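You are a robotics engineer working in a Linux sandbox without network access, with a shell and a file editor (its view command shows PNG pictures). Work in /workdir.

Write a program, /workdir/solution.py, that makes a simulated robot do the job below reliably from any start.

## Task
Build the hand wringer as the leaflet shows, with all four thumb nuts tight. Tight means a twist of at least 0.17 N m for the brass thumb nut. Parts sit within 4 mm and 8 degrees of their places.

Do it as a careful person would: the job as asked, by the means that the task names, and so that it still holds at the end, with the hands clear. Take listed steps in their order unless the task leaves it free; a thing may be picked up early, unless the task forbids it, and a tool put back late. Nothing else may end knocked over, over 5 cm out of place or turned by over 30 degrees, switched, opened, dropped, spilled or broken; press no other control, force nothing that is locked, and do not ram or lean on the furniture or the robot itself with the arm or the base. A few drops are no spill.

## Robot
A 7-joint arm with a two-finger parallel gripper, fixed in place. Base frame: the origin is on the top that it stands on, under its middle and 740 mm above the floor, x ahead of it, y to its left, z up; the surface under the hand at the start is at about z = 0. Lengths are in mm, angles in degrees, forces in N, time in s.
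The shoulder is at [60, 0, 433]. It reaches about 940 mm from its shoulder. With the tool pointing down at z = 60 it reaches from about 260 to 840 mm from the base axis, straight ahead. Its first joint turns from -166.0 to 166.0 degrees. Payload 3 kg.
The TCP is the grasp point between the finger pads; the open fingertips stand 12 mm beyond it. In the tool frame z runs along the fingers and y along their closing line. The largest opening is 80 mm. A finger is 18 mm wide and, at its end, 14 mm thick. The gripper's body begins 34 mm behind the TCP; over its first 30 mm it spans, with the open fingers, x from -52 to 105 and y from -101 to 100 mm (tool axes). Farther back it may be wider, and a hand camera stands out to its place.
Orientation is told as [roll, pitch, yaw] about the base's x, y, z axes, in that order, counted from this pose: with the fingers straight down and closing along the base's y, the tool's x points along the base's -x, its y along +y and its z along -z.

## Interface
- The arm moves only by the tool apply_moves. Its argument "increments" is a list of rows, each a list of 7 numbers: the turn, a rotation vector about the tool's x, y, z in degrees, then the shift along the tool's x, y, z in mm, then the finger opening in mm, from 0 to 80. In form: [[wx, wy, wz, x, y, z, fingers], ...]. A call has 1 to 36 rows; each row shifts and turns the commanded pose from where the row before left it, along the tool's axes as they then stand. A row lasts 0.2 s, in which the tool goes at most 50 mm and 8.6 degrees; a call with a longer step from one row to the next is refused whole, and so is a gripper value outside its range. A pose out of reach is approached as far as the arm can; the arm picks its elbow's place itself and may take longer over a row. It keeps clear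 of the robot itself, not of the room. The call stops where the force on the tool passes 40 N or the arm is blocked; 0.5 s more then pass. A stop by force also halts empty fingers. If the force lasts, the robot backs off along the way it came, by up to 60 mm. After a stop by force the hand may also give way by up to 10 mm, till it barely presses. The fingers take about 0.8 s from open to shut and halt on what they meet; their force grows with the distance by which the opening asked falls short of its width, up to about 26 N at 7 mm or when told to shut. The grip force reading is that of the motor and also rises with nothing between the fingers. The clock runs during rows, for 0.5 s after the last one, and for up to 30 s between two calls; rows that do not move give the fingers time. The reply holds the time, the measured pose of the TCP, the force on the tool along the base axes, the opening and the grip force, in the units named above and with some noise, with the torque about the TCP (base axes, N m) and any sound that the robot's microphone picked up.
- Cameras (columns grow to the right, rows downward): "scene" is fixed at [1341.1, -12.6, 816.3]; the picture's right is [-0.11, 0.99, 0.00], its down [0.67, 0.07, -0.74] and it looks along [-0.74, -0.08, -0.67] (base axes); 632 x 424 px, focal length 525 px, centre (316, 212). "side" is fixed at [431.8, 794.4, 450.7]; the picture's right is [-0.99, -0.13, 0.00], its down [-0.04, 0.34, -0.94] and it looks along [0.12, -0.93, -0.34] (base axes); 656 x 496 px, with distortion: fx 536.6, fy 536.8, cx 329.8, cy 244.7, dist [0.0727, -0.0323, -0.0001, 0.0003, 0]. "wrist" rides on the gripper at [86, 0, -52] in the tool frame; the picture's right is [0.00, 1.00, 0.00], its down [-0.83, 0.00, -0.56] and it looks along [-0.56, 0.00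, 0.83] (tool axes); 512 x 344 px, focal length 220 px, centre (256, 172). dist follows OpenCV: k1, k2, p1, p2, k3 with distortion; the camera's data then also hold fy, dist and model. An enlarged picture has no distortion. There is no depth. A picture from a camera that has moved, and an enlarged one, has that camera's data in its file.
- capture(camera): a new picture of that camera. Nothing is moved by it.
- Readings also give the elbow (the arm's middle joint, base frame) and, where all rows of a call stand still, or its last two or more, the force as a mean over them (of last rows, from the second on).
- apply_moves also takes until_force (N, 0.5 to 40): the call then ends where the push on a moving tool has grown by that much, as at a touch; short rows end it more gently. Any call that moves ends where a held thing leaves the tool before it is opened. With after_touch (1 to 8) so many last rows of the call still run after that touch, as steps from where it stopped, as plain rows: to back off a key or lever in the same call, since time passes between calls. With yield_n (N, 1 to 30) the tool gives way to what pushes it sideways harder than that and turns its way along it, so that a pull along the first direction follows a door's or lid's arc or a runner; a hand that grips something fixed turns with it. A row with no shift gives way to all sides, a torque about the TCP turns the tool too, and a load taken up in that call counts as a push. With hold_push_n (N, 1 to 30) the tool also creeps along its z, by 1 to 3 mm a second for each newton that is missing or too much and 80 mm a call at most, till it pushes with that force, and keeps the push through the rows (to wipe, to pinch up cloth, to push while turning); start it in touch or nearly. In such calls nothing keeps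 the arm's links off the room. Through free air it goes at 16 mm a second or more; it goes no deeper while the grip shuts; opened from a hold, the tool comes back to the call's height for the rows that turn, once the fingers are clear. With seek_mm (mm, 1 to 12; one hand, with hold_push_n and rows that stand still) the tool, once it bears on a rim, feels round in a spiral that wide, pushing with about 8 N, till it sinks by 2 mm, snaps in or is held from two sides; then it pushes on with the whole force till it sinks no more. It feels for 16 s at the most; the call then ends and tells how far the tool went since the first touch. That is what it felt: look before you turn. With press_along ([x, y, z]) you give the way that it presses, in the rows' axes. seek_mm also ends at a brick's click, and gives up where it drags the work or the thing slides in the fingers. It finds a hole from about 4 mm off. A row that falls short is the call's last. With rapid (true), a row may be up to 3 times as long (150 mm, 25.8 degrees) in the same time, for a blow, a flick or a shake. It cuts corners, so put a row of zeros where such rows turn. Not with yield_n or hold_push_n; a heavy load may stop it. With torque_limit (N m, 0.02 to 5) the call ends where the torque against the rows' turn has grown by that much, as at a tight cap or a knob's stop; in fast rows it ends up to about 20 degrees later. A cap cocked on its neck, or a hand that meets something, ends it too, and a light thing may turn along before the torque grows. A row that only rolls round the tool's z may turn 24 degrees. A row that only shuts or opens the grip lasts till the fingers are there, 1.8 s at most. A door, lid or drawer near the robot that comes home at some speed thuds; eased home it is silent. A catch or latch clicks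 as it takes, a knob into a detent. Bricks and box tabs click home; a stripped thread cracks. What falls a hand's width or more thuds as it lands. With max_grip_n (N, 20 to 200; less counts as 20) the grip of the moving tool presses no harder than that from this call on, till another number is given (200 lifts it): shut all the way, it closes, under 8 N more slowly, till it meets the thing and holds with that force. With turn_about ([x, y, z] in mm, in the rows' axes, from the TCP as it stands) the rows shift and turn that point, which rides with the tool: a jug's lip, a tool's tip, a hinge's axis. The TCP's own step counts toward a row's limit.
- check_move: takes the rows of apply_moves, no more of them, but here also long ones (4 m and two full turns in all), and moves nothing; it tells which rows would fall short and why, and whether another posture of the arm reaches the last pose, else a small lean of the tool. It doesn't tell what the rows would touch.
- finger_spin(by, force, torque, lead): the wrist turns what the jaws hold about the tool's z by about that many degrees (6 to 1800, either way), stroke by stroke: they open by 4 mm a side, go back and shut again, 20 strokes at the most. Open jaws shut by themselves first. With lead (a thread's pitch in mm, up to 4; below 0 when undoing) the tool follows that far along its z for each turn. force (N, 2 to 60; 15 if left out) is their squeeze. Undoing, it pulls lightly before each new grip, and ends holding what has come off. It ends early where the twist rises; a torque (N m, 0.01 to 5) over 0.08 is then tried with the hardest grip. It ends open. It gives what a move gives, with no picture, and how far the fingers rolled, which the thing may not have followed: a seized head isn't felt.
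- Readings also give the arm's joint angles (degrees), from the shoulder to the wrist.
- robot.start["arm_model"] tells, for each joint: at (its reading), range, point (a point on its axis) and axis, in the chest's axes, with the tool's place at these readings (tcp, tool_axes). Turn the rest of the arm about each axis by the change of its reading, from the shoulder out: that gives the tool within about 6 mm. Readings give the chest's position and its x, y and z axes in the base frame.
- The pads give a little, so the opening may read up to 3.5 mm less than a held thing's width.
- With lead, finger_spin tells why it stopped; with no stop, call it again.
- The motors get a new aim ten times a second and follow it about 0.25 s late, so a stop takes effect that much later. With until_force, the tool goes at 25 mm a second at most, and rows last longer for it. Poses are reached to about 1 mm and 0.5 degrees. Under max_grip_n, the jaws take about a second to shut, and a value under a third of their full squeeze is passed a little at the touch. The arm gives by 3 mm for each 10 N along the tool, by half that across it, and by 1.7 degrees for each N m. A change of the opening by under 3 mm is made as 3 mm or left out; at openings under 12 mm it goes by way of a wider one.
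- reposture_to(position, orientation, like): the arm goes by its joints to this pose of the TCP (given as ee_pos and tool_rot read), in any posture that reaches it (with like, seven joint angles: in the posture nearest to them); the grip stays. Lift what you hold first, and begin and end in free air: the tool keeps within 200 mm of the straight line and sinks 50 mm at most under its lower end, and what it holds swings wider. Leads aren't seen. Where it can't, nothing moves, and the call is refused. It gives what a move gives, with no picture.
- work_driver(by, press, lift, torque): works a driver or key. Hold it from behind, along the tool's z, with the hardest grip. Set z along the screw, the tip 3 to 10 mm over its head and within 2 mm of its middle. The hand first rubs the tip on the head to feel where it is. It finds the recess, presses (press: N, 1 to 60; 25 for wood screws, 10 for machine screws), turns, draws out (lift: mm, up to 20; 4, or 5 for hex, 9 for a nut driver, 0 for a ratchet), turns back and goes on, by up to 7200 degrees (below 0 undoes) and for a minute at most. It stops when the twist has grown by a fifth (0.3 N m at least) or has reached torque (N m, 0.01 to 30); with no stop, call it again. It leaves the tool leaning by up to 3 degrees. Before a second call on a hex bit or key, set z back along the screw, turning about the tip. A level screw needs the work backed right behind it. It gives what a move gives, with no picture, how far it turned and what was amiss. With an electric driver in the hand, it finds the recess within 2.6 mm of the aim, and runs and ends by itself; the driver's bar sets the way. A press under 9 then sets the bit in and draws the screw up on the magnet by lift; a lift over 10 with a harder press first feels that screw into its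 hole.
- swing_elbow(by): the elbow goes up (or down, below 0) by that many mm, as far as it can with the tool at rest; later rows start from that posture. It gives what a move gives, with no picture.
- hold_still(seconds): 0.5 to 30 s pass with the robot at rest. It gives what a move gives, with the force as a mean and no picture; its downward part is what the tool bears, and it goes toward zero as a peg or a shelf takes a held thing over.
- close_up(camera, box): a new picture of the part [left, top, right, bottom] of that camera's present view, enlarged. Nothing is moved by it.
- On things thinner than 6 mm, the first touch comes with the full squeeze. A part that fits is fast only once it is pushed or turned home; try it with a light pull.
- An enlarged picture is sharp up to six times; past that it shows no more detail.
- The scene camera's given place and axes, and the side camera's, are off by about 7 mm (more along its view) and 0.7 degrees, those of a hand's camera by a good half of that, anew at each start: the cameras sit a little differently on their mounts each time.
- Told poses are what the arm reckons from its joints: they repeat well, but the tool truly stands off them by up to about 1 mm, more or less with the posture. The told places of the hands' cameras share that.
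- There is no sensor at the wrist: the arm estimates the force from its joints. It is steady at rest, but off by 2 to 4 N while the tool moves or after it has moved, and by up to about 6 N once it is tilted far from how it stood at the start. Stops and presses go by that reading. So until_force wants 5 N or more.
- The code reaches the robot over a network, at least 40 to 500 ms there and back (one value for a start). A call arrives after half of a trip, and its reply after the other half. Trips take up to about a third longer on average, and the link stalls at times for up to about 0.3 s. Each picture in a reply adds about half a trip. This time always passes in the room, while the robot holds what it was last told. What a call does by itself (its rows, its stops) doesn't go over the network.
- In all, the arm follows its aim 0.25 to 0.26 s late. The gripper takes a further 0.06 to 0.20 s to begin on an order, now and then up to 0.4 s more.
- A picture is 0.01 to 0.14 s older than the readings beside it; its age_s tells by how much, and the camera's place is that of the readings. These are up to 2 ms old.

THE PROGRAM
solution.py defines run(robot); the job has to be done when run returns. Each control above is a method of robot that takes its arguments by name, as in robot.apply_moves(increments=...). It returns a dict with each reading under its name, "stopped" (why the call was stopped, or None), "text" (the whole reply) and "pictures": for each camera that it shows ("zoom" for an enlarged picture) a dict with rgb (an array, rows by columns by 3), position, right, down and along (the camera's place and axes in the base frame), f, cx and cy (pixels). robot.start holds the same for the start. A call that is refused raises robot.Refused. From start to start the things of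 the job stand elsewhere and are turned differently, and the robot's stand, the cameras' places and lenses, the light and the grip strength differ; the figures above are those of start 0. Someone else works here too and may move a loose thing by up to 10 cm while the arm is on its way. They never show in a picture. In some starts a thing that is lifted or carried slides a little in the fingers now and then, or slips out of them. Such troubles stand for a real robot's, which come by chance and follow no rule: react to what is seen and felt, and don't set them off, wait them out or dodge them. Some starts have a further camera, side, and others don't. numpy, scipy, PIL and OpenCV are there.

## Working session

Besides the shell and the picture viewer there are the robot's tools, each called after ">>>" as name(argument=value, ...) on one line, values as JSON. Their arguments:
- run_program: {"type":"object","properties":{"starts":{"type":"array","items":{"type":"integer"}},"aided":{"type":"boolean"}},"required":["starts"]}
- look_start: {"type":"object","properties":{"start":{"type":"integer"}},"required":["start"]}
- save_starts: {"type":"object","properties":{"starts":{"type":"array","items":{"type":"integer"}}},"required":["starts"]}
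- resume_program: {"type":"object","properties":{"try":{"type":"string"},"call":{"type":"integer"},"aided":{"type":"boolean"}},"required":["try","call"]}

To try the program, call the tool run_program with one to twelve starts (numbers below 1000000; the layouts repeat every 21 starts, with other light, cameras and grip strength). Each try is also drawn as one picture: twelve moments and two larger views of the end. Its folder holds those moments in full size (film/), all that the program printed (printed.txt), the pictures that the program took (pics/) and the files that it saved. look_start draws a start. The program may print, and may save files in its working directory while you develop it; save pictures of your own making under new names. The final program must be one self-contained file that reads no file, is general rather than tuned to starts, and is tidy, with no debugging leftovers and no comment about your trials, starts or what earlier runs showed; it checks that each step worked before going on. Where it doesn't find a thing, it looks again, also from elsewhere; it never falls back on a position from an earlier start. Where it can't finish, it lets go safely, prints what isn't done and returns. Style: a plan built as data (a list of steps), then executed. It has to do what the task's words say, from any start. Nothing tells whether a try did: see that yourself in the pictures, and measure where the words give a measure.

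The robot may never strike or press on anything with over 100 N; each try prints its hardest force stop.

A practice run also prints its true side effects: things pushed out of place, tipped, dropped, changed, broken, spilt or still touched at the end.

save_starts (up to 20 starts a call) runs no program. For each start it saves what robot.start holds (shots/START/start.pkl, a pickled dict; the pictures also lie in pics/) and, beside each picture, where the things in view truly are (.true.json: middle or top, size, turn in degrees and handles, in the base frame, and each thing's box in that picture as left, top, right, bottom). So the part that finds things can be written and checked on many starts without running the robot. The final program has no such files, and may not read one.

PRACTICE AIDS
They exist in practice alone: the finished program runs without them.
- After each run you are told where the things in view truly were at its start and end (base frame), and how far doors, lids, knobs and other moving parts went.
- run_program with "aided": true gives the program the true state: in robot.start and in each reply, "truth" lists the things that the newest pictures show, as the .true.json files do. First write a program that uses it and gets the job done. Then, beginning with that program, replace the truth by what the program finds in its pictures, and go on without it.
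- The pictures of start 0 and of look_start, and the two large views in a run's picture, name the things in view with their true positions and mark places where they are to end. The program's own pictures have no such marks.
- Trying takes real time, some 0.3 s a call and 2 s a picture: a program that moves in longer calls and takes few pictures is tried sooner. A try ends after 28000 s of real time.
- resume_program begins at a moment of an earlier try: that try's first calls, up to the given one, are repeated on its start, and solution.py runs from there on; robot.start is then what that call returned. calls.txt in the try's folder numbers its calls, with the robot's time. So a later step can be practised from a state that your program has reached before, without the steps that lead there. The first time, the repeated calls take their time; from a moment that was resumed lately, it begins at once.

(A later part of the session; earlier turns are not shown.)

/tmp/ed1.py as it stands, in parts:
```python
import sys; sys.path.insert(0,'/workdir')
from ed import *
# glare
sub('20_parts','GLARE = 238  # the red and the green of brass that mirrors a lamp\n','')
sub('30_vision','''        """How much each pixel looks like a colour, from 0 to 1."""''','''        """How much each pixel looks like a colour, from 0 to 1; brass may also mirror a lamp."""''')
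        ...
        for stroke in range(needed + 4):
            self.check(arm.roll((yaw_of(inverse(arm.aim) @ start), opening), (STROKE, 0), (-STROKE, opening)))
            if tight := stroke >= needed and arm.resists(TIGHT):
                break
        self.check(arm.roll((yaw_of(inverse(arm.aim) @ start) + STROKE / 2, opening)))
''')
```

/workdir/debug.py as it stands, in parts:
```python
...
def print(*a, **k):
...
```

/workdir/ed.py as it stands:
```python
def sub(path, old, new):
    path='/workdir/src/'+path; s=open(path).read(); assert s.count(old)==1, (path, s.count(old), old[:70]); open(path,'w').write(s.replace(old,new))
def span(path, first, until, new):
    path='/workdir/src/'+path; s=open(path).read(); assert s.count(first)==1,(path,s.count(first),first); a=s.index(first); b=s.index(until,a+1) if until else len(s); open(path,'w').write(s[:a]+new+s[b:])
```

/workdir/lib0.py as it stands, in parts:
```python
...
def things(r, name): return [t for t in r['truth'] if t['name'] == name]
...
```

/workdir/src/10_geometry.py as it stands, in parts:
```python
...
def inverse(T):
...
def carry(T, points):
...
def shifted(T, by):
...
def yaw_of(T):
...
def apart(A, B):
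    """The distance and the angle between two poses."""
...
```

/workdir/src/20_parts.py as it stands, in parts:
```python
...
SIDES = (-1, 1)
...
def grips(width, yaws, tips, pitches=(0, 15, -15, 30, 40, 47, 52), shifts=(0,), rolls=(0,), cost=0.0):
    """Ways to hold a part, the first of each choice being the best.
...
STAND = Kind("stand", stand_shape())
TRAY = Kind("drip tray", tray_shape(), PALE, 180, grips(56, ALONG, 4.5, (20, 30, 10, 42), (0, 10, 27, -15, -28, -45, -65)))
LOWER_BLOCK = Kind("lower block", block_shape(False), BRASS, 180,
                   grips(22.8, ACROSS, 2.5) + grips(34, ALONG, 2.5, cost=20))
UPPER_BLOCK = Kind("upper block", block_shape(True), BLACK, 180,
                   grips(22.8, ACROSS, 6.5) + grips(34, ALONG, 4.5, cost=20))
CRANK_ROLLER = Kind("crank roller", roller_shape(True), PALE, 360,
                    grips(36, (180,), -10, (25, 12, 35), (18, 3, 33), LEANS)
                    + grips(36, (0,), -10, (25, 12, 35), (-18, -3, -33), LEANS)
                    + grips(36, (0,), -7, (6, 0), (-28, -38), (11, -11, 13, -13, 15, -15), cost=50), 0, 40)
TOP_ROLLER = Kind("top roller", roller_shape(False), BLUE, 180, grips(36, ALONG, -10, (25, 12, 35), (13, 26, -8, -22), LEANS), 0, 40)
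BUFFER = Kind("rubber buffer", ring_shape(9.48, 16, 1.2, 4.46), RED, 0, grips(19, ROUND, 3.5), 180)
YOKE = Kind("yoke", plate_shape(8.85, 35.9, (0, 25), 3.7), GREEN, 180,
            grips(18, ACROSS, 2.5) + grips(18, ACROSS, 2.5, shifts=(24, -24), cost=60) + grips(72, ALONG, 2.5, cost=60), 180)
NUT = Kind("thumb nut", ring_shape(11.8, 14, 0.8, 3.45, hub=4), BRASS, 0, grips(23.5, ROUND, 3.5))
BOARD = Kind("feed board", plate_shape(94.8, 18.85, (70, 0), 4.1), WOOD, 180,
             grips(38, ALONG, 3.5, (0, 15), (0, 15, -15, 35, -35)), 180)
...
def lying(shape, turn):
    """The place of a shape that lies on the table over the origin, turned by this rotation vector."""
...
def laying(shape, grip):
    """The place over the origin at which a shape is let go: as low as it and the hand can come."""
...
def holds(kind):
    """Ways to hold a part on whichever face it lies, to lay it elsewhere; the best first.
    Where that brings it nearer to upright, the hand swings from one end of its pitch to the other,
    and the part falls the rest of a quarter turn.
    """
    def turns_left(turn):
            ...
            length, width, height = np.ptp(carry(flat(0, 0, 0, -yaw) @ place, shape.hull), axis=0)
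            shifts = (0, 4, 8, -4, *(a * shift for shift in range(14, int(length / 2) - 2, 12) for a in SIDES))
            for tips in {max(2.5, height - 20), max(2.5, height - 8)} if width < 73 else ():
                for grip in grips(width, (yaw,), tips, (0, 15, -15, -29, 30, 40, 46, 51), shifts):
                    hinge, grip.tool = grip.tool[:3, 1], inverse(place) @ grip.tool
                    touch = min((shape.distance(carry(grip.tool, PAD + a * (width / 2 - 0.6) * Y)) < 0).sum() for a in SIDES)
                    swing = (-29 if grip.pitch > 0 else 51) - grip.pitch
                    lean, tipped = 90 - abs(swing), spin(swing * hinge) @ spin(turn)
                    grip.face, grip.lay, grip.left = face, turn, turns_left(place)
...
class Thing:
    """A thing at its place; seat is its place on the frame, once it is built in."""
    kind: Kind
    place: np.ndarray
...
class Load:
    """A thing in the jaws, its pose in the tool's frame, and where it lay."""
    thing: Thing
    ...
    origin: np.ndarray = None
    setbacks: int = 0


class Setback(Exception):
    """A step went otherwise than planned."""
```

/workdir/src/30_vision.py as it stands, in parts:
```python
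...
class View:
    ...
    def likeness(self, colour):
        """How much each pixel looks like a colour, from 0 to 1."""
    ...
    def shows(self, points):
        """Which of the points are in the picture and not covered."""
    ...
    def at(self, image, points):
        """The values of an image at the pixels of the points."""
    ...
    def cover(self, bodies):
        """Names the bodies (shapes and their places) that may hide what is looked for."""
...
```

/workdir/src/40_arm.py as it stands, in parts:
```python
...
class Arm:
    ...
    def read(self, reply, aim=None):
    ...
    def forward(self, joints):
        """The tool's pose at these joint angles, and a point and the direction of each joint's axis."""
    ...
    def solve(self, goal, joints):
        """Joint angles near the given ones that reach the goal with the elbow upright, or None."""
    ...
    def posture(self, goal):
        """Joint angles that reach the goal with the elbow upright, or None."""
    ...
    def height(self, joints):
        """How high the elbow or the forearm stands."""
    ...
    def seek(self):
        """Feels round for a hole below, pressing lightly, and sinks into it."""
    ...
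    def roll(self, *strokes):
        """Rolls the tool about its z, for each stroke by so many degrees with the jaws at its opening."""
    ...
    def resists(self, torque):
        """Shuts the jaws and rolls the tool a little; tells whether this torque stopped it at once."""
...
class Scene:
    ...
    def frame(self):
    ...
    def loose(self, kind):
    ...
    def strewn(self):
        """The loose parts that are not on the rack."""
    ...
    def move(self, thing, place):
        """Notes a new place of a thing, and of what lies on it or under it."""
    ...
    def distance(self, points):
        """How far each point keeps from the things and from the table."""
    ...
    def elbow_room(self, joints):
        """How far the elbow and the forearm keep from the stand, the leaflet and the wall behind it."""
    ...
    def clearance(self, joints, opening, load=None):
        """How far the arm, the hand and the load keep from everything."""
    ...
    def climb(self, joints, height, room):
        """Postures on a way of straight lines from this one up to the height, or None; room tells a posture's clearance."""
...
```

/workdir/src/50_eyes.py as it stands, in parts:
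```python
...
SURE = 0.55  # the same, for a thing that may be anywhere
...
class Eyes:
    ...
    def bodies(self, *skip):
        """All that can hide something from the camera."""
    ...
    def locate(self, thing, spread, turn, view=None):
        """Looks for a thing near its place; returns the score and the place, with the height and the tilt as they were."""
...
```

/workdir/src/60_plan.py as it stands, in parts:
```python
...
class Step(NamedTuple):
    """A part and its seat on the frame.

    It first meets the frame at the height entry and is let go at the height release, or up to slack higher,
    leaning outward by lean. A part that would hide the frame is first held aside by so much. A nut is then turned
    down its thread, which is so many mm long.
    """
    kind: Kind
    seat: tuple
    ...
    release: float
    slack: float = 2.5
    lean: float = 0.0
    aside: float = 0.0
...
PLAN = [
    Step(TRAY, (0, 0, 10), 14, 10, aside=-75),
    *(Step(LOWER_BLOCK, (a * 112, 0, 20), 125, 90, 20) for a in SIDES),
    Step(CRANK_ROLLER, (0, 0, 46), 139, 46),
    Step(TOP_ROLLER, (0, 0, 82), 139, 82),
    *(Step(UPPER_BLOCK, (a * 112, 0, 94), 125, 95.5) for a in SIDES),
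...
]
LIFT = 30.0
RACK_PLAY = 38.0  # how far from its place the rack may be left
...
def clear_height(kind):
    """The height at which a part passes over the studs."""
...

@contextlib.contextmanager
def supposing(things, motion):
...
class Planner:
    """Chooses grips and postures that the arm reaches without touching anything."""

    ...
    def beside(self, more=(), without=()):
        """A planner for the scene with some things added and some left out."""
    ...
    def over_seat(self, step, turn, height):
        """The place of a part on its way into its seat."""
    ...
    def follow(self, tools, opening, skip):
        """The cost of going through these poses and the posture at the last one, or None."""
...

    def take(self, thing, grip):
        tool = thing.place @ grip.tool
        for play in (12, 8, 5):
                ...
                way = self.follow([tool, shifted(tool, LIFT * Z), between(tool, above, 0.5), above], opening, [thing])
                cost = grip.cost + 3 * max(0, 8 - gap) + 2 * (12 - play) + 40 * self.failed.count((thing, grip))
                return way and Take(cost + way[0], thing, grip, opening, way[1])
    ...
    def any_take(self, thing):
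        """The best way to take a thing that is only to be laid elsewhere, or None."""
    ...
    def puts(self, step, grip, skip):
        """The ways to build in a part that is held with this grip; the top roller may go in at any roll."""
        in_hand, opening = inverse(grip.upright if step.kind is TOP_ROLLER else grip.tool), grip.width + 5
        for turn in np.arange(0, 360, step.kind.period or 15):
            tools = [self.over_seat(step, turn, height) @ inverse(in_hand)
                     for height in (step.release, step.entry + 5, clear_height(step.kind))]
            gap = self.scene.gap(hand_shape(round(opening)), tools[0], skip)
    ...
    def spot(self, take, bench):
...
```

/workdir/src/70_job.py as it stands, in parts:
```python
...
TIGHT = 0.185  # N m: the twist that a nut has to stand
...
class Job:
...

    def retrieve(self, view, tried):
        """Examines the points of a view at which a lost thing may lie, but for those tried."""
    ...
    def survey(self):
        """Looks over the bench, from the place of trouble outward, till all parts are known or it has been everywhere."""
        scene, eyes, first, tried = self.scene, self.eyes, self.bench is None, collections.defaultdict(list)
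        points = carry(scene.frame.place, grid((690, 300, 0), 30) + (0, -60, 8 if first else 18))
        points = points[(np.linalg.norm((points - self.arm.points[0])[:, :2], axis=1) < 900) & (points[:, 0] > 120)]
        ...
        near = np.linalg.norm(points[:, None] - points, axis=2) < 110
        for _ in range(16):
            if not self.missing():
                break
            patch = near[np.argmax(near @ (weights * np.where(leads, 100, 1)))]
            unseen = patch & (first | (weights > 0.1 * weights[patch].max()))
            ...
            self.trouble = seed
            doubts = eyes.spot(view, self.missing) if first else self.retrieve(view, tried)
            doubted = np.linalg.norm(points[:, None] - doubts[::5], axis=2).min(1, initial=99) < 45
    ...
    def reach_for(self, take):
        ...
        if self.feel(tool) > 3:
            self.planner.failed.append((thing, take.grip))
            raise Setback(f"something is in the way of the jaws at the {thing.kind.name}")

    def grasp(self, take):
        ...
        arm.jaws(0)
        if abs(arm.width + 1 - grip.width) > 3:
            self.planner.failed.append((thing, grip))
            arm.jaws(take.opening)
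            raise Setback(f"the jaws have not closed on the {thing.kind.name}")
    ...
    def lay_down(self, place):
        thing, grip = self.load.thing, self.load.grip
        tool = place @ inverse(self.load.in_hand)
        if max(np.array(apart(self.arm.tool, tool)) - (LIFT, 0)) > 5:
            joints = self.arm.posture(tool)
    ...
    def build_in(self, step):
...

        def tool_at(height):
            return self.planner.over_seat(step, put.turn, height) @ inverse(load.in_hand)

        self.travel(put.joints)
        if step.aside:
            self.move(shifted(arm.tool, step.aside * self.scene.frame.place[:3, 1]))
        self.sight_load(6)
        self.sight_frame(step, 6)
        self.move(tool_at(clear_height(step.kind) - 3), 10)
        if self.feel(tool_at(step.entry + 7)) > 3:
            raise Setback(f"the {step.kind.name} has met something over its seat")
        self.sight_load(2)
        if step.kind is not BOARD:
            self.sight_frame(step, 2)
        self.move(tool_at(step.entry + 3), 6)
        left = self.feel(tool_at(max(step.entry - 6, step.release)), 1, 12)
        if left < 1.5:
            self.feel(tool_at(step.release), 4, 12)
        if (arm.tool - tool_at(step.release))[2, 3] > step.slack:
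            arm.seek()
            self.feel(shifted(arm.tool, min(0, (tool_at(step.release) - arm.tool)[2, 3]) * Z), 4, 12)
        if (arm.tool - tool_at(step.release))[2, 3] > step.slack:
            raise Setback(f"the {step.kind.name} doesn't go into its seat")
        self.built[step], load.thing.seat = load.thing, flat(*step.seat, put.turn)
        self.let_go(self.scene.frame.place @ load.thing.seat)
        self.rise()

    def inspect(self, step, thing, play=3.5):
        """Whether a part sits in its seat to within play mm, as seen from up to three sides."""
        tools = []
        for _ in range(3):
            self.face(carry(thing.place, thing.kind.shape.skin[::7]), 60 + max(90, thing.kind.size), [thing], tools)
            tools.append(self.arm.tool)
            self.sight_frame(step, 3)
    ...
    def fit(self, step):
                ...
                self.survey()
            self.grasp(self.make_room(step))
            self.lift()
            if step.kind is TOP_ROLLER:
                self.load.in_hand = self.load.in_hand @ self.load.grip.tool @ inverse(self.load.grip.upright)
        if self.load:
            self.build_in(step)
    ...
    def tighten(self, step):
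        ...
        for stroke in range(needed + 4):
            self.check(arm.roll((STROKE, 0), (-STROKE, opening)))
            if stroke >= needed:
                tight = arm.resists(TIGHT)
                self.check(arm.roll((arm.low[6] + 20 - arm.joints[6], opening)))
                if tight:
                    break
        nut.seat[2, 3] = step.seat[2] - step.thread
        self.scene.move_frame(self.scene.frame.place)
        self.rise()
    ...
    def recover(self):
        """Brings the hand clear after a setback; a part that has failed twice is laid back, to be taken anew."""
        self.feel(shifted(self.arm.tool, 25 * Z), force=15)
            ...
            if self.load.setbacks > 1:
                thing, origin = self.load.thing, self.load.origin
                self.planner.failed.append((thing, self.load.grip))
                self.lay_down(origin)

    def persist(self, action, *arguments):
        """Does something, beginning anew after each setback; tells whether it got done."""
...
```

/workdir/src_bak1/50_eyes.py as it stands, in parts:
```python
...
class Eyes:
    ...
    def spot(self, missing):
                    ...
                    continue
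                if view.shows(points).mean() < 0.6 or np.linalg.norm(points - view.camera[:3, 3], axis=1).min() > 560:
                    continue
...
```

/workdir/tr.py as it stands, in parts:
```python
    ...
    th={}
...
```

```bash
cd /workdir; sed -i "s#path='/workdir/src/'+path;#path='/workdir/src/'+path.removesuffix('.py')+'.py';#" ed.py; python3 - <<'E'
s=open('/tmp/ed1.py').read()
s=s.replace('''            self.check(arm.roll((yaw_of(inverse(arm.aim) @ start), opening), (STROKE, 0), (-STROKE, opening)))
            if tight := stroke >= needed and arm.resists(TIGHT):
                break
        self.check(arm.roll((yaw_of(inverse(arm.aim) @ start) + STROKE / 2, opening)))
''','''            self.check(arm.roll((STROKE, 0), (-STROKE, opening)))
            if stroke >= needed:
                tight = arm.resists(TIGHT)
                self.check(arm.roll((yaw_of(inverse(arm.aim) @ start), opening)))
                if tight:
                    break
        self.check(arm.roll((STROKE / 2, opening)))
''')
open('/tmp/ed1.py','w').write(s)
E
python3 /tmp/ed1.py; cat > /tmp/ed2.py <<'E'
import sys; sys.path.insert(0,'/workdir')
from ed import *
# slack
span('60_plan','    It first meets the frame at','    kind: Kind','''    It first meets the frame at the height entry and is let go at the height release, or up to slack higher,
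    leaning outward by lean. A part that would hide the frame is first held aside by so much. A nut is then turned
    down its thread, which is so many mm long.
    """
''')
sub('60_plan','    slack: float = 2.5\n','    slack: float\n')
span('60_plan','    Step(TRAY, (0, 0, 10)','LIFT = 30.0','''    Step(TRAY, (0, 0, 10), 14, 10.5, 4.5, aside=-75),
    *(Step(LOWER_BLOCK, (a * 112, 0, 20), 125, 90, 28) for a in SIDES),
    Step(CRANK_ROLLER, (0, 0, 46), 139, 46, 14),
    Step(TOP_ROLLER, (0, 0, 82), 139, 82, 14),
    *(Step(UPPER_BLOCK, (a * 112, 0, 94), 125, 95.5, 12) for a in SIDES),
    *(Step(BUFFER, (a * 112, 0, 108), 125, 108, 6) for a in SIDES),
    *(Step(YOKE, (a * 112, 0, 125.2), 150, 125.2, 12) for a in SIDES),
    *(Step(NUT, (a * 112, b * 25, 141.2), 150, 141.5, 6, thread=6) for b in SIDES for a in SIDES),
    *(Step(BOARD, (0, b * 54, 48), 58, 53, 3.2, -b * 13, -b * 85) for b in SIDES[::-1]),
]
''')
# failed grips
sub('60_plan','''    """Chooses grips and postures that the arm reaches without touching anything."""''','''    """Chooses grips and postures that the arm reaches without touching anything; failed lists grips' poses that did not do."""''')
sub('60_plan','''    def take(self, thing, grip):
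''','''    def toll(self, tool):
        """What a pose of the tool costs for being like those that have failed."""
        return sum(20 * (abs(tool[:3, 1] @ other[:3, 1]) > 0.9) + 25 * (sum(apart(tool, other)) < 6)
                   for other in self.failed if apart(tool, other)[0] < 30)

    def take(self, thing, grip):
''')
sub('60_plan','40 * self.failed.count((thing, grip))','self.toll(tool)')
sub('60_plan','''        """The ways to build in a part that is held with this grip; the top roller may go in at any roll."""
        in_hand, opening = inverse(grip.upright if step.kind is TOP_ROLLER else grip.tool), grip.width + 5
        for turn in np.arange(0, 360, step.kind.period or 15):
            tools = [self.over_seat(step, turn, height) @ inverse(in_hand)
''','''        """The ways to build in a part that is held with this grip."""
        opening = grip.width + 5
        for turn in np.arange(0, 360, step.kind.period or 15):
            tools = [self.over_seat(step, turn, height) @ unrolled(step.kind, grip) @ grip.tool
''')
sub('60_plan','''@contextlib.contextmanager''','''def unrolled(kind, grip):
    """The turn with which a part goes in: the top roller may go in at any roll, so the hand stands upright."""
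    return grip.upright @ inverse(grip.tool) if kind is TOP_ROLLER else np.eye(4)


@contextlib.contextmanager''')
sub('70_job','''            if step.kind is TOP_ROLLER:
                self.load.in_hand = self.load.in_hand @ self.load.grip.tool @ inverse(self.load.grip.upright)
''','')
sub('70_job','''            self.planner.failed.append((thing, take.grip))
            raise Setback(f"something is in the way of the jaws at the {thing.kind.name}")''','''            self.planner.failed.append(tool)
            self.trouble = tool[:3, 3]
            raise Setback(f"something is in the way of the jaws at the {thing.kind.name}")''')
sub('70_job','''        if abs(arm.width + 1 - grip.width) > 3:
            self.planner.failed.append((thing, grip))
''','''        if not -5 < arm.width - grip.width < 2:
            self.planner.failed.append(arm.tool)
            self.trouble = arm.tool[:3, 3]
''')
sub('70_job','''                thing, origin = self.load.thing, self.load.origin
                self.planner.failed.append((thing, self.load.grip))
                self.lay_down(origin)''','''                self.planner.failed.append(self.load.origin @ self.load.grip.tool)
                self.lay_down(self.load.origin)''')
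sub('70_job','''        thing, grip = self.load.thing, self.load.grip
        tool = place @ inverse(self.load.in_hand)
''','''        """Lays the load at a place; if it has slid so that the hand has no room there, as if it had not slid."""
        thing, grip = self.load.thing, self.load.grip
        tool = place @ inverse(self.load.in_hand)
        if not self.planner.follow([shifted(tool, LIFT * Z), tool], grip.width + 5, [thing]):
            tool = place @ grip.tool
''')
# build in
span('70_job','        def tool_at(height):','        self.built[step], load.thing.seat','''        def tool_at(height):
            return self.planner.over_seat(step, put.turn, height) @ unrolled(step.kind, load.grip) @ inverse(load.in_hand)

        def short():
            return (arm.tool - tool_at(step.release))[2, 3]

        def sight_load(spread):
            self.sight_load(spread)
            joints = arm.solve(tool_at(step.release), put.joints)
            if joints is None or self.planner.beside(without=[load.thing]).scene.clearance(joints, load.grip.width) < -0.5:
                load.setbacks += 1
                raise Setback(f"the {step.kind.name} has slid in the jaws")

        self.travel(put.joints)
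        if step.aside:
            self.move(shifted(arm.tool, step.aside * self.scene.frame.place[:3, 1]))
        sight_load(6)
        self.sight_frame(step, 6)
        self.move(tool_at(clear_height(step.kind) - 3), 10)
        if self.feel(tool_at(step.entry + 7)) > 3:
            raise Setback(f"the {step.kind.name} has met something over its seat")
        sight_load(2)
        if step.kind is not BOARD:
            self.sight_frame(step, 2)
        self.move(tool_at(step.entry + 3), 6)
        if self.feel(tool_at(max(step.entry - 6, step.release)), 1, 12) < 1.5:
            self.feel(tool_at(step.release), 4, 12)
        if short() > step.slack / 2:
            arm.seek()
            self.feel(shifted(arm.tool, -max(0, short()) * Z), 4, 12)
        if short() > step.slack:
            raise Setback(f"the {step.kind.name} doesn't go into its seat")
''')
# roll call
sub('70_job','''    def retrieve(self, view, tried):''','''    def call_roll(self, view, called):
        """Looks again at the loose parts in a view that lie near the place of trouble or don't show their colour."""
        for thing in self.scene.strewn():
            core = carry(thing.place, thing.kind.shape.core)
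            view.cover(self.eyes.bodies(thing))
            if thing in called or view.shows(core).mean() < 0.8 or apart(thing.place, view.camera)[0] > 450:
                continue
            called.append(thing)
            if np.linalg.norm(core - self.trouble, axis=1).min() < 60 or view.at(view.likeness(thing.kind.colour), core).mean() < 0.5:
                score, thing.place = self.eyes.locate(thing, 10, 15)
                if score < SURE:
                    self.scene.things.remove(thing)
        view.cover(self.eyes.bodies())

    def retrieve(self, view, tried):''')
sub('70_job','''        for _ in range(16):
            if not self.missing():
                break
''','''        for look in range(16):
            if look and not self.missing():
                break
''')
sub('70_job','''            doubts = eyes.spot(view, self.missing) if first else self.retrieve(view, tried)''','''            if not first:
                self.call_roll(view, called)
            doubts = eyes.spot(view, self.missing) if first else self.retrieve(view, tried)''')
sub('70_job','''        scene, eyes, first, tried = self.scene, self.eyes, self.bench is None, collections.defaultdict(list)
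''','''        scene, eyes, first, tried, called = self.scene, self.eyes, self.bench is None, collections.defaultdict(list), []
''')
# tray flip
sub('20_parts','''                    swing = (-29 if grip.pitch > 0 else 51) - grip.pitch
''','''                    swing = 125 if (kind, face) == (TRAY, 1) else (-29 if grip.pitch > 0 else 51) - grip.pitch
''')
sub('20_parts','''    and the part falls the rest of a quarter turn.
''','''    and the part falls the rest of a quarter turn; an upturned tray is swung end over end.
''')
E
python3 /tmp/ed2.py; cat dev.py | head -20; cat x1.py; ls runs/043_start6/exam*; cat t3.py
```

```text
import pickle, json, glob, sys, time
for _f in ('10_geometry','20_parts','30_vision','40_arm','50_eyes','60_plan','70_job'): exec(open(f'/workdir/src/{_f}.py').read())
from mont import mont
np.set_printoptions(precision=2,suppress=True,linewidth=170)
def draw(view, shape, T, im=None, col=(255,0,255), sc=1):
    if im is None: im=cv2.resize(np.ascontiguousarray(view.rgb[:,:,::-1]),None,fx=sc,fy=sc,interpolation=cv2.INTER_CUBIC); im=(255*(im/255.)**0.7).astype(np.uint8)
    p,px,n=view.outline(shape,T)
    for u in px: cv2.circle(im,tuple(int(v) for v in np.round(((u+.5)*sc-.5)*16)),12,col,-1,cv2.LINE_AA,4)
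    return im
def dimfit(make, dims, views, to_camera, sigma, dsig=1.0, reach=10, rounds=10, x=None, fixed=()):
    """dev: like adjust, with the dims free too"""
    names=[n for n in dims if n not in fixed]; sigma=np.r_[sigma,[dsig]*len(names)]; n0=len(sigma)-len(names)
    x=np.r_[np.zeros(n0) if x is None else x, np.zeros(len(names))]
    def mk(x): return make(**{**dims,**{n:dims[n]+v for n,v in zip(names,x[n0:])}})
    for width in np.r_[np.geomspace(reach/2,0.9,rounds),0.9,0.9]:
        N,b=np.diag(1/sigma**2),-x/sigma**2; sh=mk(x); shs=[mk(x+1e-4*e) for e in np.eye(len(x))[n0:]]; st=[]
        for k,v in enumerate(views):
            T=to_camera(x[:n0],k); keep,P,px,nr=v.outline(sh,T)
            if len(P)<4: st.append((0,0)); continue
            off,w=v.ridges(px,nr,int(2.5*width)+1); fo=(w*(np.abs(off)<1.5)).max(1).mean()
exec(open('/workdir/dbg.py').read())
def exam(f):
    e=pickle.load(open(f,'rb')); kind=KINDS[e['kind']]; views=[]; things=[]
    for d in e['views']:
        C=d['camera']; v=View(dict(rgb=d['rgb'],f=d['f'],cx=d['centre'][0]+.5,cy=d['centre'][1]+.5,right=C[:3,0],down=C[:3,1],along=C[:3,2],position=C[:3,3]))
        v.table=d['table'].astype(np.float32); v.fill=v.likeness(kind.colour)
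        v.covers=[(hand_shape(round(d['width']),False) if n=='hand' else KINDS[n].shape,p) for n,p in d['covers']]; views.append(v)
        for n,p in d['covers']:
            if n!='hand' and not any(np.allclose(p,t.place) and t.kind.name==n for t in things): things.append(Thing(KINDS[n],p))
    return kind,views,e['point'],Scene(None,things)
if __name__=='__main__':
  for pat in sys.argv[1:]:
    for f in sorted(glob.glob('/workdir/runs/'+pat+'*.pkl')):
        kind,views,point,sc=exam(f); t0=time.time(); room=_carve(kind,views,point,sc); tag=f.split('/')[-2][4:].replace('start','')+'_'+f.split('/')[-1][4:7]
        if not room: sys.stdout.write(f'{tag} {kind.name} nothing\n'); continue
        s,p=_tumbled(kind,views,*room,sc); m=carry(p,kind.shape.middle)
        sys.stdout.write(f'{tag} {kind.name[:7]} {s:.2f} z{m[2]:.1f} d{(m-room[0]).round().astype(int)} up{p[2,:3].round(1)} g{sc.gap(kind.shape,p):.1f} {"S" if settled(kind,p) is not p else ""} {time.time()-t0:.0f}s\n'.replace('  ',' ')); sys.stdout.flush()
        cv2.imwrite(f'/workdir/v/x_{tag}.jpg',np.hstack([overlay(v,kind.shape,p,f'{tag} {s:.2f}') for v in views]))
runs/043_start6/exam036_117.pkl
runs/043_start6/exam123_477.pkl
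runs/043_start6/exam134_529.pkl
# offline Monte Carlo of the planner: python3 t3.py plain|move|drop "range(..)" [n]
from t2 import *
import copy
class Fake(Job):
    def __init__(s,arm,sc):
        s.arm,s.scene,s.planner=arm,sc,Planner(arm,sc); s.drawn=0; s.out=[]; s.load=None; s.trouble=None; s.built={}
        s.bench=ConvexHull(np.vstack([[(0,0)]]+[carry(t.place,t.kind.shape.corners)[:,:2] for t in sc.things if t.kind is not STAND])).equations
    def fr(s,T): return carry(inverse(s.scene.frame.place),T[:3,3])[:2].round().astype(int)
    def go(s,q,op,load=None):
        if ROUTES and 'NO' in goto(s.arm,s.scene,q,op,load): s.out.append('NOROUTE')
        s.arm.joints=q; s.arm.tool=s.arm.forward(q)[0]
    def grasp(s,tk): s.go(tk.joints,tk.opening); s.load=Load(tk.thing,inverse(tk.grip.tool),tk.grip,tk.thing.place); s.tk=tk
    def lift(s): lifted(s.arm,s.tk)
    def lay_down(s,place):
        t,g=s.load.thing,s.load.grip; s.out.append('<%s f%d p%d l%d %s>%s>'%(t.kind.name,g.face,g.pitch,g.left,s.fr(t.place),s.fr(place)))
        q=s.arm.solve(shifted(place@g.tool,LIFT*Z),s.arm.posture(place@g.tool)); s.go(q,g.width,s.load); t.place=place; s.load=None
        s.arm.tool=place@g.tool@standoff(t.kind); s.arm.joints=s.arm.solve(s.arm.tool,q)
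    def forget(s,things,place): s.last=things[0]
    def examine(s,kind,point):
        t=s.last; R=t.place[:3,:3]
        if kind.flip==180 and R[2,2]<-0.5: R=R@spin(180*X)
        if not kind.period and abs(R[2,2])<0.5: z=unit(R[:,2]*(1,1,0)); R=np.array([np.cross(Z,z),Z,z]).T
        f=np.abs(R[2]).argmax(); up=R[:,f]*np.sign(R[2,f]); a=np.cross(up,Z); n=np.linalg.norm(a)
        if n>1e-9: R=spin(a/n*np.degrees(np.arcsin(n)))@R
        t.place=pose(point*(1,1,0))@lying(kind.shape,spin_of(R))
    def survey(s): pass
    def haul(s,tk,d):
        s.out.append('[haul %d]'%d); s.go(tk.joints,tk.opening); s.drawn+=d; R=s.scene.riders(); v=d*R[0].place[:3,1]
        for t in R: t.place=shifted(t.place,v)
    def nudge(s,t):
        t0=time.time(); n=s.planner.nudge(t)
        if n is None: s.out.append('{nonudge %.0fs}'%(time.time()-t0)); return False
        s.out.append('{nudge %s %s>%s %.0fs}'%(t.kind.name,s.fr(t.place),s.fr(shifted(t.place,n.shift)),time.time()-t0)); s.go(n.joints,0); t.place=shifted(t.place,n.shift); return True
    def step(s,st):
        if not s.scene.loose(st.kind): return True
        try: tk=s.make_room(st); ok=True; th=tk.thing; s.grasp(tk); s.lift()
        except Setback: ok=False; th=s.scene.loose(st.kind)[0]; s.out.append('%s!%s %s'%(st.kind.name.upper(),s.fr(th.place),'nospot' if any(s.planner.any_take(t) for t in s.scene.loose(st.kind)) else 'notake'))
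        if ok:
            put=min(s.planner.puts(st,tk.grip,[th]),key=lambda p:p.cost)
            if st.kind is TOP_ROLLER: s.load.in_hand=inverse(tk.grip.upright)
            s.go(put.joints,tk.grip.width,s.load)
        s.load=None; th.seat=flat(*st.seat); th.place=s.scene.frame.place@th.seat; return ok
    def fork(s):
        f=copy.copy(s); f.arm=copy.copy(s.arm); f.scene=Scene(f.arm,[Thing(t.kind,t.place,t.seat) for t in s.scene.things]); f.planner=Planner(f.arm,f.scene); f.out=[]; return f
W={NUT:[(0,.45),(1,.5),(2,.05)],BUFFER:[(0,.65),(2,.35)],LOWER_BLOCK:[(0,.4),(1,.35),(4,.2),(2,.05)],UPPER_BLOCK:[(0,.6),(1,.15),(2,.1),(4,.15)],YOKE:[(0,.75),(4,.25)]}
def disturb(f,st,mode,rng):
    th=f.scene.loose(st.kind)[0]; p0=th.place; I=inverse(f.scene.frame.place)
    for _ in range(200):
        face=0
        if mode=='move': a=rng.uniform(0,6.283); d=rng.uniform(30,100)*np.array([np.cos(a),np.sin(a),0]); yaw=rng.uniform(-30,30); g=6
        else:
            small=st.kind.size<50; d=np.r_[rng.normal(0,50 if small else 8,2),0]; yaw=rng.uniform(-180,180) if small else rng.uniform(-10,10); g=0.2
            if st.kind in W: face=rng.choice([a for a,_ in W[st.kind]],p=[b for _,b in W[st.kind]])
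        P=flat(*(p0[:3,3]+d)[:2],0,yaw_of(p0)+yaw)@lying(st.kind.shape,FACES[face])
        if st.kind is UPPER_BLOCK and face==1: P=flat(*(p0[:3,3]+d)[:2],0,yaw)@lying(st.kind.shape,(152,0,0))
        if f.scene.gap(st.kind.shape,P,[th],table=False)>g and carry(I,P[:3,3])[1]>-260 and STAND.shape.distance(P[None,:3,3]+70*Z)[0]>5: th.place=P; return face,f.fr(P)
if __name__=='__main__':
  mode=sys.argv[1]; ROUTES=mode=='plain' or len(sys.argv)>4; n=bad=0
  for s in eval(sys.argv[2]):
    t0=time.time(); job=Fake(*world(s)[:2]); rng=np.random.default_rng(s)
    for k,st in enumerate(PLAN):
        if mode!='plain' and st.kind not in ROLLERS and job.scene.loose(st.kind):
            for _ in range(int(sys.argv[3])):
                f=job.fork(); t1=time.time(); d=disturb(f,st,mode,rng); ok=True
                for s2 in PLAN[k:]:
                    if s2.kind is st.kind: ok&=f.step(s2)
                n+=1; bad+=not ok
                if not ok or time.time()-t1>40 or 'NOROUTE' in f.out or 'nudge' in ''.join(f.out): print(s,k,*d,' '.join(f.out),'%.0fs'%(time.time()-t1),flush=True)
        job.step(st)
    if mode!='plain': print('#',s,n,bad,flush=True)
    if mode=='plain': print(s,' '.join(job.out),'%.0fs'%(time.time()-t0),flush=True)
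  print('cases',n,'failed',bad)
```

```bash
cd /workdir; cat > /tmp/ed3.py <<'E'
import sys; sys.path.insert(0,'/workdir')
from ed import *
sub('70_job','''    def call_roll(self, view, called):
        """Looks again at the loose parts in a view that lie near the place of trouble or don't show their colour."""
        for thing in self.scene.strewn():
''','''    def call_roll(self, view, unchecked):
        """Looks again at the unchecked parts in a view that lie near the place of trouble or don't show their colour."""
        for thing in [thing for thing in self.scene.strewn() if thing in unchecked]:
''')
sub('70_job','if thing in called or view.shows','if view.shows')
sub('70_job','            called.append(thing)\n','            unchecked.remove(thing)\n')
sub('70_job','self.call_roll(view, called)','self.call_roll(view, unchecked)')
sub('70_job','''        scene, eyes, first, tried, called = self.scene, self.eyes, self.bench is None, collections.defaultdict(list), []
''','''        scene, eyes, first = self.scene, self.eyes, self.bench is None
        tried, unchecked = collections.defaultdict(list), scene.strewn()
''')
E
python3 /tmp/ed3.py; sed -i '/if st.kind is TOP_ROLLER: s.load.in_hand/d' t3.py; export OMP_NUM_THREADS=1 OPENBLAS_NUM_THREADS=1; (python3 t3.py plain "range(0,21)" > v/o1.txt 2>&1 &) ; python3 x1.py 043_start6/exam036; cat > e9.py <<'E'
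exec(open('/workdir/dbg.py').read())
for g in [g for g in holds(TRAY) if g.face==1][:12]: print(g.pitch, g.left, round(g.cost), g.tool[:3,3], (laying(TRAY.shape,g)@g.tool)[:3,3], (laying(TRAY.shape,g)@g.tool)[:3,2])
E
python3 e9.py
```

```text
6_036 drip tr 0.89 z22.3 d[-2 -2 -7] up[ 0.  0.1 -1. ] g1.8 5s
[0 s] -29 0 29 [-14.     0.    -4.36] [16.93 -0.   83.47] [-0.99  0.    0.1 ]
[0 s] -29 0 29 [14.    0.   -4.36] [-16.93  -0.    83.47] [0.99 0.   0.1 ]
[0 s] -29 0 30 [-8.    0.   -4.36] [13.48 -0.   80.79] [-0.99  0.    0.1 ]
[0 s] -29 0 30 [ 8.    0.   -4.36] [-13.48  -0.    80.79] [0.99 0.   0.1 ]
[0 s] -29 0 36 [-4.    0.   -4.36] [11.19 -0.   80.79] [-0.99  0.    0.1 ]
[0 s] -29 0 36 [ 4.    0.   -4.36] [-11.19  -0.    80.79] [0.99 0.   0.1 ]
[0 s] -29 0 39 [-14.     0.    -6.86] [18.97 -0.   82.04] [-0.99  0.    0.1 ]
[0 s] -29 0 39 [14.    0.   -6.86] [-18.97  -0.    82.04] [0.99 0.   0.1 ]
[0 s] -29 0 41 [-26.     0.    -4.36] [23.81 -0.   93.3 ] [-0.99  0.    0.1 ]
[0 s] -29 0 41 [26.    0.   -4.36] [-23.81  -0.    93.3 ] [0.99 0.   0.1 ]
[0 s] -29 0 41 [ 0.    0.   -4.36] [ 8.89 -0.   80.79] [-0.99  0.    0.1 ]
[0 s] -29 0 41 [ 0.    0.   -4.36] [-8.89 -0.   80.79] [0.99 0.   0.1 ]
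```

```bash
cd /workdir; cat > /tmp/ed4.py <<'E'
import sys; sys.path.insert(0,'/workdir')
from ed import *
sub('40_arm','''keep from the stand, the frame, the leaflet and the wall behind it."""
        balls = self.arm.balls(joints)
        gaps = [STAND.shape.distance(balls[1:5]).min() + 12]
''','''keep from the table, the stand, the frame, the leaflet and the wall behind it."""
        balls = self.arm.balls(joints)
        gaps = [balls[:, 2].min() - 20, STAND.shape.distance(balls[1:5]).min() + 12]
''')
span('20_parts','            shifts = (0, 4, 8, -4,','                    hinge, grip.tool','''            pitches = (0, 15, -15, -29, 30, 40, 46, 51)
            shifts = (0, 4, 8, -4, *(a * shift for shift in range(14, int(length / 2) - 2, 12) for a in SIDES))
            if upturned := (kind, face) == (TRAY, 1):
                pitches, shifts = (-29, -15), (80, 65)
            for tips in {max(2.5, height - 20), max(2.5, height - 8)} if width < 73 else ():
                for grip in grips(width, (yaw,), tips, pitches, shifts):
''')
sub('20_parts','swing = 125 if (kind, face) == (TRAY, 1) else','swing = 121 if upturned else')
E
python3 /tmp/ed4.py; export OMP_NUM_THREADS=1 OPENBLAS_NUM_THREADS=1; cat > e9.py <<'E'
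from t3 import *
import t3
t3.ROUTES=True
for s in range(0,21,2):
    job=Fake(*world(s)[:2]); t=job.scene.loose(TRAY)[0]; t.place=t.place@lying(TRAY.shape,(180,0,0)); t0=time.time()
    ok=job.step(PLAN[0]); print(s,ok,*job.out,'%.0fs'%(time.time()-t0),flush=True)
E
timeout 550 python3 e9.py; cat v/o1.txt
```

```text
0 False <drip tray f1 p-29 l0 [387   2]>[386 -79]> <drip tray f1 p-29 l0 [385 -80]>[371 -94]> <drip tray f1 p-29 l0 [370 -95]>[ 356 -109]> <drip tray f1 p-29 l0 [ 355 -110]>[356 -94]> <drip tray f1 p-29 l0 [355 -95]>[ 341 -109]> <drip tray f1 p-29 l0 [ 340 -110]>[341 -94]> <drip tray f1 p-29 l0 [340 -95]>[356 -94]> <drip tray f1 p-29 l0 [355 -95]>[ 341 -109]> <drip tray f1 p-29 l0 [ 340 -110]>[341 -94]> <drip tray f1 p-29 l0 [340 -95]>[356 -94]> <drip tray f1 p-29 l0 [355 -95]>[ 341 -109]> <drip tray f1 p-29 l0 [ 340 -110]>[341 -94]> DRIP TRAY![340 -95] nospot 5s
2 True <drip tray f1 p-29 l0 [ 384 -158]>[ -66 -202]> <drip tray f0 p42 l0 [ -65 -203]>[ -70 -198]> 3s
4 True <drip tray f1 p-29 l0 [ 440 -105]>[ -69 -222]> NOROUTE <drip tray f0 p30 l0 [ -68 -223]>[ -72 -218]> 1s
6 True <yoke f0 p30 l0 [222   5]>[210 105]> {nudge drip tray [338  32]>[327  15] 5s} <drip tray f1 p-29 l0 [327  15]>[ -86 -202]> NOROUTE <drip tray f0 p42 l0 [ -85 -203]>[ -89 -197]> 9s
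8 True <drip tray f1 p-29 l0 [438   3]>[ -41 -216]> <upper block f0 p0 l0 [186   0]>[225 -45]> <drip tray f0 p42 l0 [ -41 -217]>[ -45 -212]> 2s
10 True <drip tray f1 p-29 l0 [ 399 -212]>[ -35 -220]> NOROUTE <drip tray f0 p42 l0 [ -35 -221]>[ -37 -215]> 1s
12 True <drip tray f1 p-29 l0 [406 -61]>[ -35 -244]> NOROUTE <drip tray f0 p30 l0 [ -34 -245]>[ -39 -240]> 2s
14 False <drip tray f1 p-29 l0 [438 -81]>[ -70 -231]> <drip tray f1 p-29 l0 [ -69 -232]>[ -70 -231]> <drip tray f1 p-29 l0 [ -69 -232]>[ -70 -231]> <drip tray f1 p-29 l0 [ -69 -232]>[ -70 -231]> <drip tray f1 p-29 l0 [ -69 -232]>[ -70 -231]> <drip tray f1 p-29 l0 [ -69 -232]>[ -70 -231]> <drip tray f1 p-29 l0 [ -69 -232]>[ -70 -231]> <drip tray f1 p-29 l0 [ -69 -232]>[ -70 -231]> <drip tray f1 p-29 l0 [ -69 -232]>[ -70 -231]> <drip tray f1 p-29 l0 [ -69 -232]>[ -70 -231]> <drip tray f1 p-29 l0 [ -69 -232]>[ -70 -231]> <drip tray f1 p-29 l0 [ -69 -232]>[ -70 -231]> DRIP TRAY![ -69 -232] nospot 6s
16 True <drip tray f1 p-29 l0 [ 461 -132]>[ -21 -224]> NOROUTE <drip tray f0 p30 l0 [ -20 -224]>[ -24 -220]> 1s
18 True <drip tray f1 p-29 l0 [467 -48]>[ -29 -207]> NOROUTE <drip tray f0 p30 l0 [ -29 -208]>[ -33 -203]> 1s
20 False <drip tray f1 p-29 l0 [371 -45]>[-185 -163]> NOROUTE <drip tray f1 p-29 l0 [-184 -164]>[-185 -163]> <drip tray f1 p-29 l0 [-184 -164]>[-185 -163]> <drip tray f1 p-29 l0 [-184 -164]>[-185 -163]> <drip tray f1 p-29 l0 [-184 -164]>[-185 -163]> <drip tray f1 p-29 l0 [-184 -164]>[-185 -163]> <drip tray f1 p-29 l0 [-184 -164]>[-185 -163]> <drip tray f1 p-29 l0 [-184 -164]>[-185 -163]> <drip tray f1 p-29 l0 [-184 -164]>[-185 -163]> <drip tray f1 p-29 l0 [-184 -164]>[-185 -163]> <drip tray f1 p-29 l0 [-184 -164]>[-185 -163]> <drip tray f1 p-29 l0 [-184 -164]>[-185 -163]> DRIP TRAY![-184 -164] nospot 7s
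0 [haul 80] [haul -50] <upper block f0 p30 l0 [  74 -110]>[  60 -120]> 15s
1 <feed board f0 p0 l0 [ -73 -133]>[ -30 -135]> [haul 30] 14s
2 <drip tray f0 p42 l0 [ 384 -158]>[ -70 -198]> 15s
3 <thumb nut f0 p0 l0 [174   3]>[120 120]> <drip tray f0 p30 l0 [381 -91]>[ -71 -226]> <upper block f0 p15 l0 [173 -85]>[ 180 -105]> 11s
4 <drip tray f0 p42 l0 [ 440 -105]>[ -72 -218]> <lower block f0 p15 l0 [ 362 -130]>[ 315 -165]> [haul 15] 13s
```

```bash
cd /workdir; cat t2.py | head -40; export OMP_NUM_THREADS=1 OPENBLAS_NUM_THREADS=1; cat > e9.py <<'E'
from t3 import *
import t3
t3.ROUTES=False
for s in (4,10,18):
    job=Fake(*world(s)[:2]); t=job.scene.loose(TRAY)[0]; t.place=t.place@lying(TRAY.shape,(180,0,0)); a,sc=job.arm,job.scene
    tk=job.planner.any_take(t); pl=job.planner.spot(tk,job.bench); job.grasp(tk); job.lift(); g=tk.grip
    q=a.solve(shifted(pl@g.tool,LIFT*Z),a.posture(pl@g.tool)); print(s,a.joints,q,(pl@g.tool)[:3,2:].T)
    room=lambda j: sc.clearance(j,g.width,job.load)
    print(room(a.joints),room(q),sc.elbow_room(q))
    for h in (215,290,370):
        u,d=sc.climb(a.joints,h,room),sc.climb(q,h,room); print(h,u and u[-1],d and d[-1])
        if u and d: print([ (round(room(j)),round(a.forward(j)[0][2,3]),round(a.height(j))) for j in np.linspace(u[-1],d[-1],8)])
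E
timeout 550 python3 e9.py
```

```text
from dev import *
from tr import load
leaf=pickle.load(open('leaf.pkl','rb'))
KN={'wringer frame':FRAME,'drip tray':TRAY,'crank roller':CRANK_ROLLER,'top roller':TOP_ROLLER,'lower block':LOWER_BLOCK,'upper block':UPPER_BLOCK,'rubber buffer':BUFFER,'cheek yoke':YOKE,'feed board':BOARD,'brass thumb nut':NUT}
def world(s):
    d,th=load(s)
    class R: start=d
    arm=Arm(R); sc=Scene(arm,[Thing(STAND,np.eye(4))]); sc.things.append(Thing(LEAFLET,leaf[s if s!=12 else 33]))
    for t in th:
        k=KN.get(t['name'])
        if not k: continue
        T=flat(*t['centre'][:2],k.rest,t.get('yaw',0) if k.period else 0)
        if k is CRANK_ROLLER: T=T@flat(-28.5,0)
        if not any(o.kind is k and apart(o.place,T)[0]<5 for o in sc.things): sc.things.append(Thing(k,T))
    a,b=sc.all_of(TOP_ROLLER)[0].place,sc.all_of(CRANK_ROLLER)[0].place
    d=a[:2,3]-b[:2,3]
    sc.things.append(Thing(RACK,flat(*(a[:2,3]+b[:2,3])/2,0,yaw_of(a)+(180 if a[:2,1]@d<0 else 0))))
    return arm,sc,Planner(arm,sc)
def goto(arm,sc,q,op,load=None):
    r=sc.route(q,op,load); arm.joints=q; arm.tool=arm.forward(q)[0]; return '/%s'%('%d%d'%(len(r[0]),len(r[1])-1) if r else 'NOROUTE')
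def lifted(arm,tk):
    arm.tool=shifted(tk.thing.place@tk.grip.tool,LIFT*Z); arm.joints=arm.solve(arm.tool,tk.joints)
def simulate(arm,sc,pl,out):
    drawn=0
    bench=ConvexHull(np.vstack([[(0,0)]]+[carry(t.place,t.kind.shape.corners)[:,:2] for t in sc.things if t.kind is not STAND])).equations
    def aside(t):
        tk=pl.any_take(t); pc=tk and pl.spot(tk,bench)
        if pc is None: out.append('<NOSPOT %s>'%t.kind.name); return False
        o='<%s %s>%s'%(t.kind.name,carry(inverse(sc.frame.place),t.place[:3,3])[:2].round(),carry(inverse(sc.frame.place),pc[:3,3])[:2].round()); o+=goto(arm,sc,tk.joints,tk.opening); lifted(arm,tk)
        t.place=pc; t2=pl.take(t,tk.grip); out.append(o+goto(arm,sc,t2.joints,tk.grip.width,Load(t,inverse(tk.grip.tool)))); return True
    for st in PLAN:
        th=sc.loose(st.kind)
        if not th: out.append('-'); continue
        tk=None
        for _ in range(5):
            if (t:=pl.astray()):
                if aside(t): continue
            if st.kind in ROLLERS:
                h=pl.haul(st,drawn)
                if h and h[1]:
4 [  34.18   30.96    0.    154.91  -15.74   23.32 -176.72] [ 11.38  59.09   0.    87.21 -80.73  98.53 -33.22] [[ -0.02  -1.     0.03]
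 [687.88 -92.5  154.42]]
22.991508 30.0 134.64718949644023
215 [  36.57   -1.31    0.    156.07   -6.21   54.   -185.46] [ 11.41  54.82   0.    90.19 -80.9   98.75 -34.51]
[(30, 215, 751), (30, 212, 737), (30, 209, 718), (30, 206, 692), (30, 205, 662), (30, 206, 628), (30, 209, 589), (30, 215, 548)]
290 [  36.95  -13.36    0.    154.26   -5.22   67.82 -186.81] [ 11.51  45.15   0.    95.71 -81.47  99.44 -38.64]
[(30, 290, 759), (30, 292, 755), (30, 293, 744), (30, 293, 726), (30, 293, 701), (30, 292, 672), (30, 292, 637), (30, 290, 597)]
370 [  37.24  -22.36    0.    149.03   -4.74   82.01 -187.87] [ 11.63  36.08   0.    99.06 -82.37 100.33 -44.38]
[(30, 370, 761), (30, 373, 761), (30, 375, 756), (30, 378, 745), (30, 379, 727), (30, 378, 704), (30, 376, 674), (30, 370, 640)]
10 [  82.08   36.47    0.    134.88   -0.74   37.66 -180.22] [ 64.26  61.89   0.    81.54 -70.41 106.39 -34.17] [[  0.63  -0.78   0.03]
 [496.21 420.25 154.42]]
23.000086 30.0 133.07815912288325
215 [  82.13   14.36    0.    133.28   -0.48   61.37 -180.53] [ 64.32  57.61   0.    84.64 -70.7  106.81 -35.32]
[(30, 215, 719), (30, 205, 700), (30, 197, 678), (30, 193, 654), (30, 193, 626), (30, 197, 597), (30, 204, 566), (30, 215, 533)]
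290 [  82.15    5.5     0.    131.78   -0.44   71.72 -180.61] [ 64.49  48.04   0.    90.29 -71.72 108.18 -39.16]
[(30, 290, 740), (30, 281, 726), (30, 275, 709), (30, 272, 689), (30, 272, 666), (30, 276, 641), (30, 282, 613), (30, 290, 583)]
370 [  82.16   -1.57    0.    127.37   -0.41   83.21 -180.68] [ 64.74  39.19   0.    93.65 -73.34 110.   -44.67]
[(30, 370, 757), (30, 360, 746), (30, 354, 731), (30, 352, 714), (30, 353, 696), (30, 358, 675), (30, 363, 652), (30, 370, 626)]
18 [  40.59   31.37    0.    152.67  -11.91   25.04 -178.29] [ 13.14  58.67   0.    88.02 -79.17  99.41 -32.67] [[ -0.02  -1.     0.03]
 [680.88 -75.5  154.42]]
22.996498 30.0 135.54803587071822
215 [  42.23    0.79    0.    153.3    -5.17   54.74 -184.67] [ 13.17  54.4    0.    90.98 -79.36  99.67 -33.97]
[(30, 215, 748), (30, 211, 733), (30, 207, 714), (30, 204, 689), (30, 203, 660), (30, 204, 626), (30, 208, 589), (30, 215, 550)]
290 [  42.52  -10.75    0.    151.55   -4.4    68.   -185.76] [ 13.28  44.73   0.    96.46 -80.   100.49 -38.14]
[(30, 290, 759), (30, 290, 753), (30, 289, 740), (30, 289, 722), (30, 289, 699), (30, 289, 670), (30, 290, 637), (30, 290, 599)]
370 [  42.76  -19.5     0.    146.48   -4.01   81.79 -186.63] [ 13.43  35.64   0.    99.79 -81.   101.54 -43.92]
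[(30, 370, 762), (30, 370, 760), (30, 371, 754), (30, 373, 742), (30, 374, 725), (30, 374, 702), (30, 373, 674), (30, 370, 642)]
```

```bash
cd /workdir; cat > /tmp/ed5.py <<'E'
import sys; sys.path.insert(0,'/workdir')
from ed import *
sub('20_parts','''    """A thing in the jaws, its pose in the tool's frame, and where it lay."""''','''    """A thing in the jaws, its pose in the tool's frame, where it lay, and through how many setbacks it is still held."""''')
sub('20_parts','    setbacks: int = 0\n','    tries: int = 0\n')
sub('70_job','                load.setbacks += 1\n                raise','                load.tries = 0\n                raise')
span('70_job','        """Brings the hand clear after a setback;','    def persist','''        """Brings the hand clear after a setback; a load that has no tries left is laid back, to be taken anew."""
        self.feel(shifted(self.arm.tool, 25 * Z), force=15)
        if self.load and self.load.tries:
            self.load.tries -= 1
        elif self.load:
            self.planner.failed.append(self.load.origin @ self.load.grip.tool)
            self.lay_down(self.load.origin)

''')
sub('70_job','''            self.grasp(self.make_room(step))
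            self.lift()
''','''            self.grasp(self.make_room(step))
            self.lift()
            self.load.tries = 1
''')
E
python3 /tmp/ed5.py; cat mkp.sh; ./tr.sh 043_start6 0 | sed -n '/slipped/,$p' | head -8; cat v/o1.txt
```

```text
#!/bin/bash
cd /workdir; (cat src/*.py; echo; echo "UPTO, RESUME = 99, None"; cat debug.py probe.py) > solution.py; python3 -m py_compile solution.py
[104] SETBACK the drip tray has slipped out of the jaws
[105] am 6 15 t202 [516.6 -9.8 209.2] [-0.2 19.9 0.8] F [0.1 0. -1.6] w 0.0 g 30.3 
[106] rp t203 [500.5 -28.2 262.8] [0.2 20. -3.1] F [-0.2 -0.9 -2.6] w 0.0 g 29.8 
[109] rp t208 [489.2 -21.7 201.3] [-0.1 0. -70.9] F [0. -1.5 0.9] w 0.0 g 30.4 
[112] rp t214 [472.6 -142.9 201. ] [0.2 0. 48.9] F [0.8 0.9 -0.1] w 0.0 g 29.9 
[115] rp t219 [571.4 -129.9 200.8] [0.2 -0.2 139.3] F [-1.5 -0.9 -0.3] w 0.0 g 29.8 
[117] examine 36 drip tray 3 score 0.56 [521. -87. 22.6] up [0.03 -0.03 1. ] 8s
[117] truth wringer frame [517.0, -85.0, 75.0] tilt 0
0 [haul 80] [haul -50] <upper block f0 p30 l0 [  74 -110]>[  60 -120]> 15s
1 <feed board f0 p0 l0 [ -73 -133]>[ -30 -135]> [haul 30] 14s
2 <drip tray f0 p42 l0 [ 384 -158]>[ -70 -198]> 15s
3 <thumb nut f0 p0 l0 [174   3]>[120 120]> <drip tray f0 p30 l0 [381 -91]>[ -71 -226]> <upper block f0 p15 l0 [173 -85]>[ 180 -105]> 11s
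4 <drip tray f0 p42 l0 [ 440 -105]>[ -72 -218]> <lower block f0 p15 l0 [ 362 -130]>[ 315 -165]> [haul 15] 13s
5 <feed board f0 p0 l0 [ -56 -165]>[   0 -150]> [haul 60] [haul -30] 33s
```

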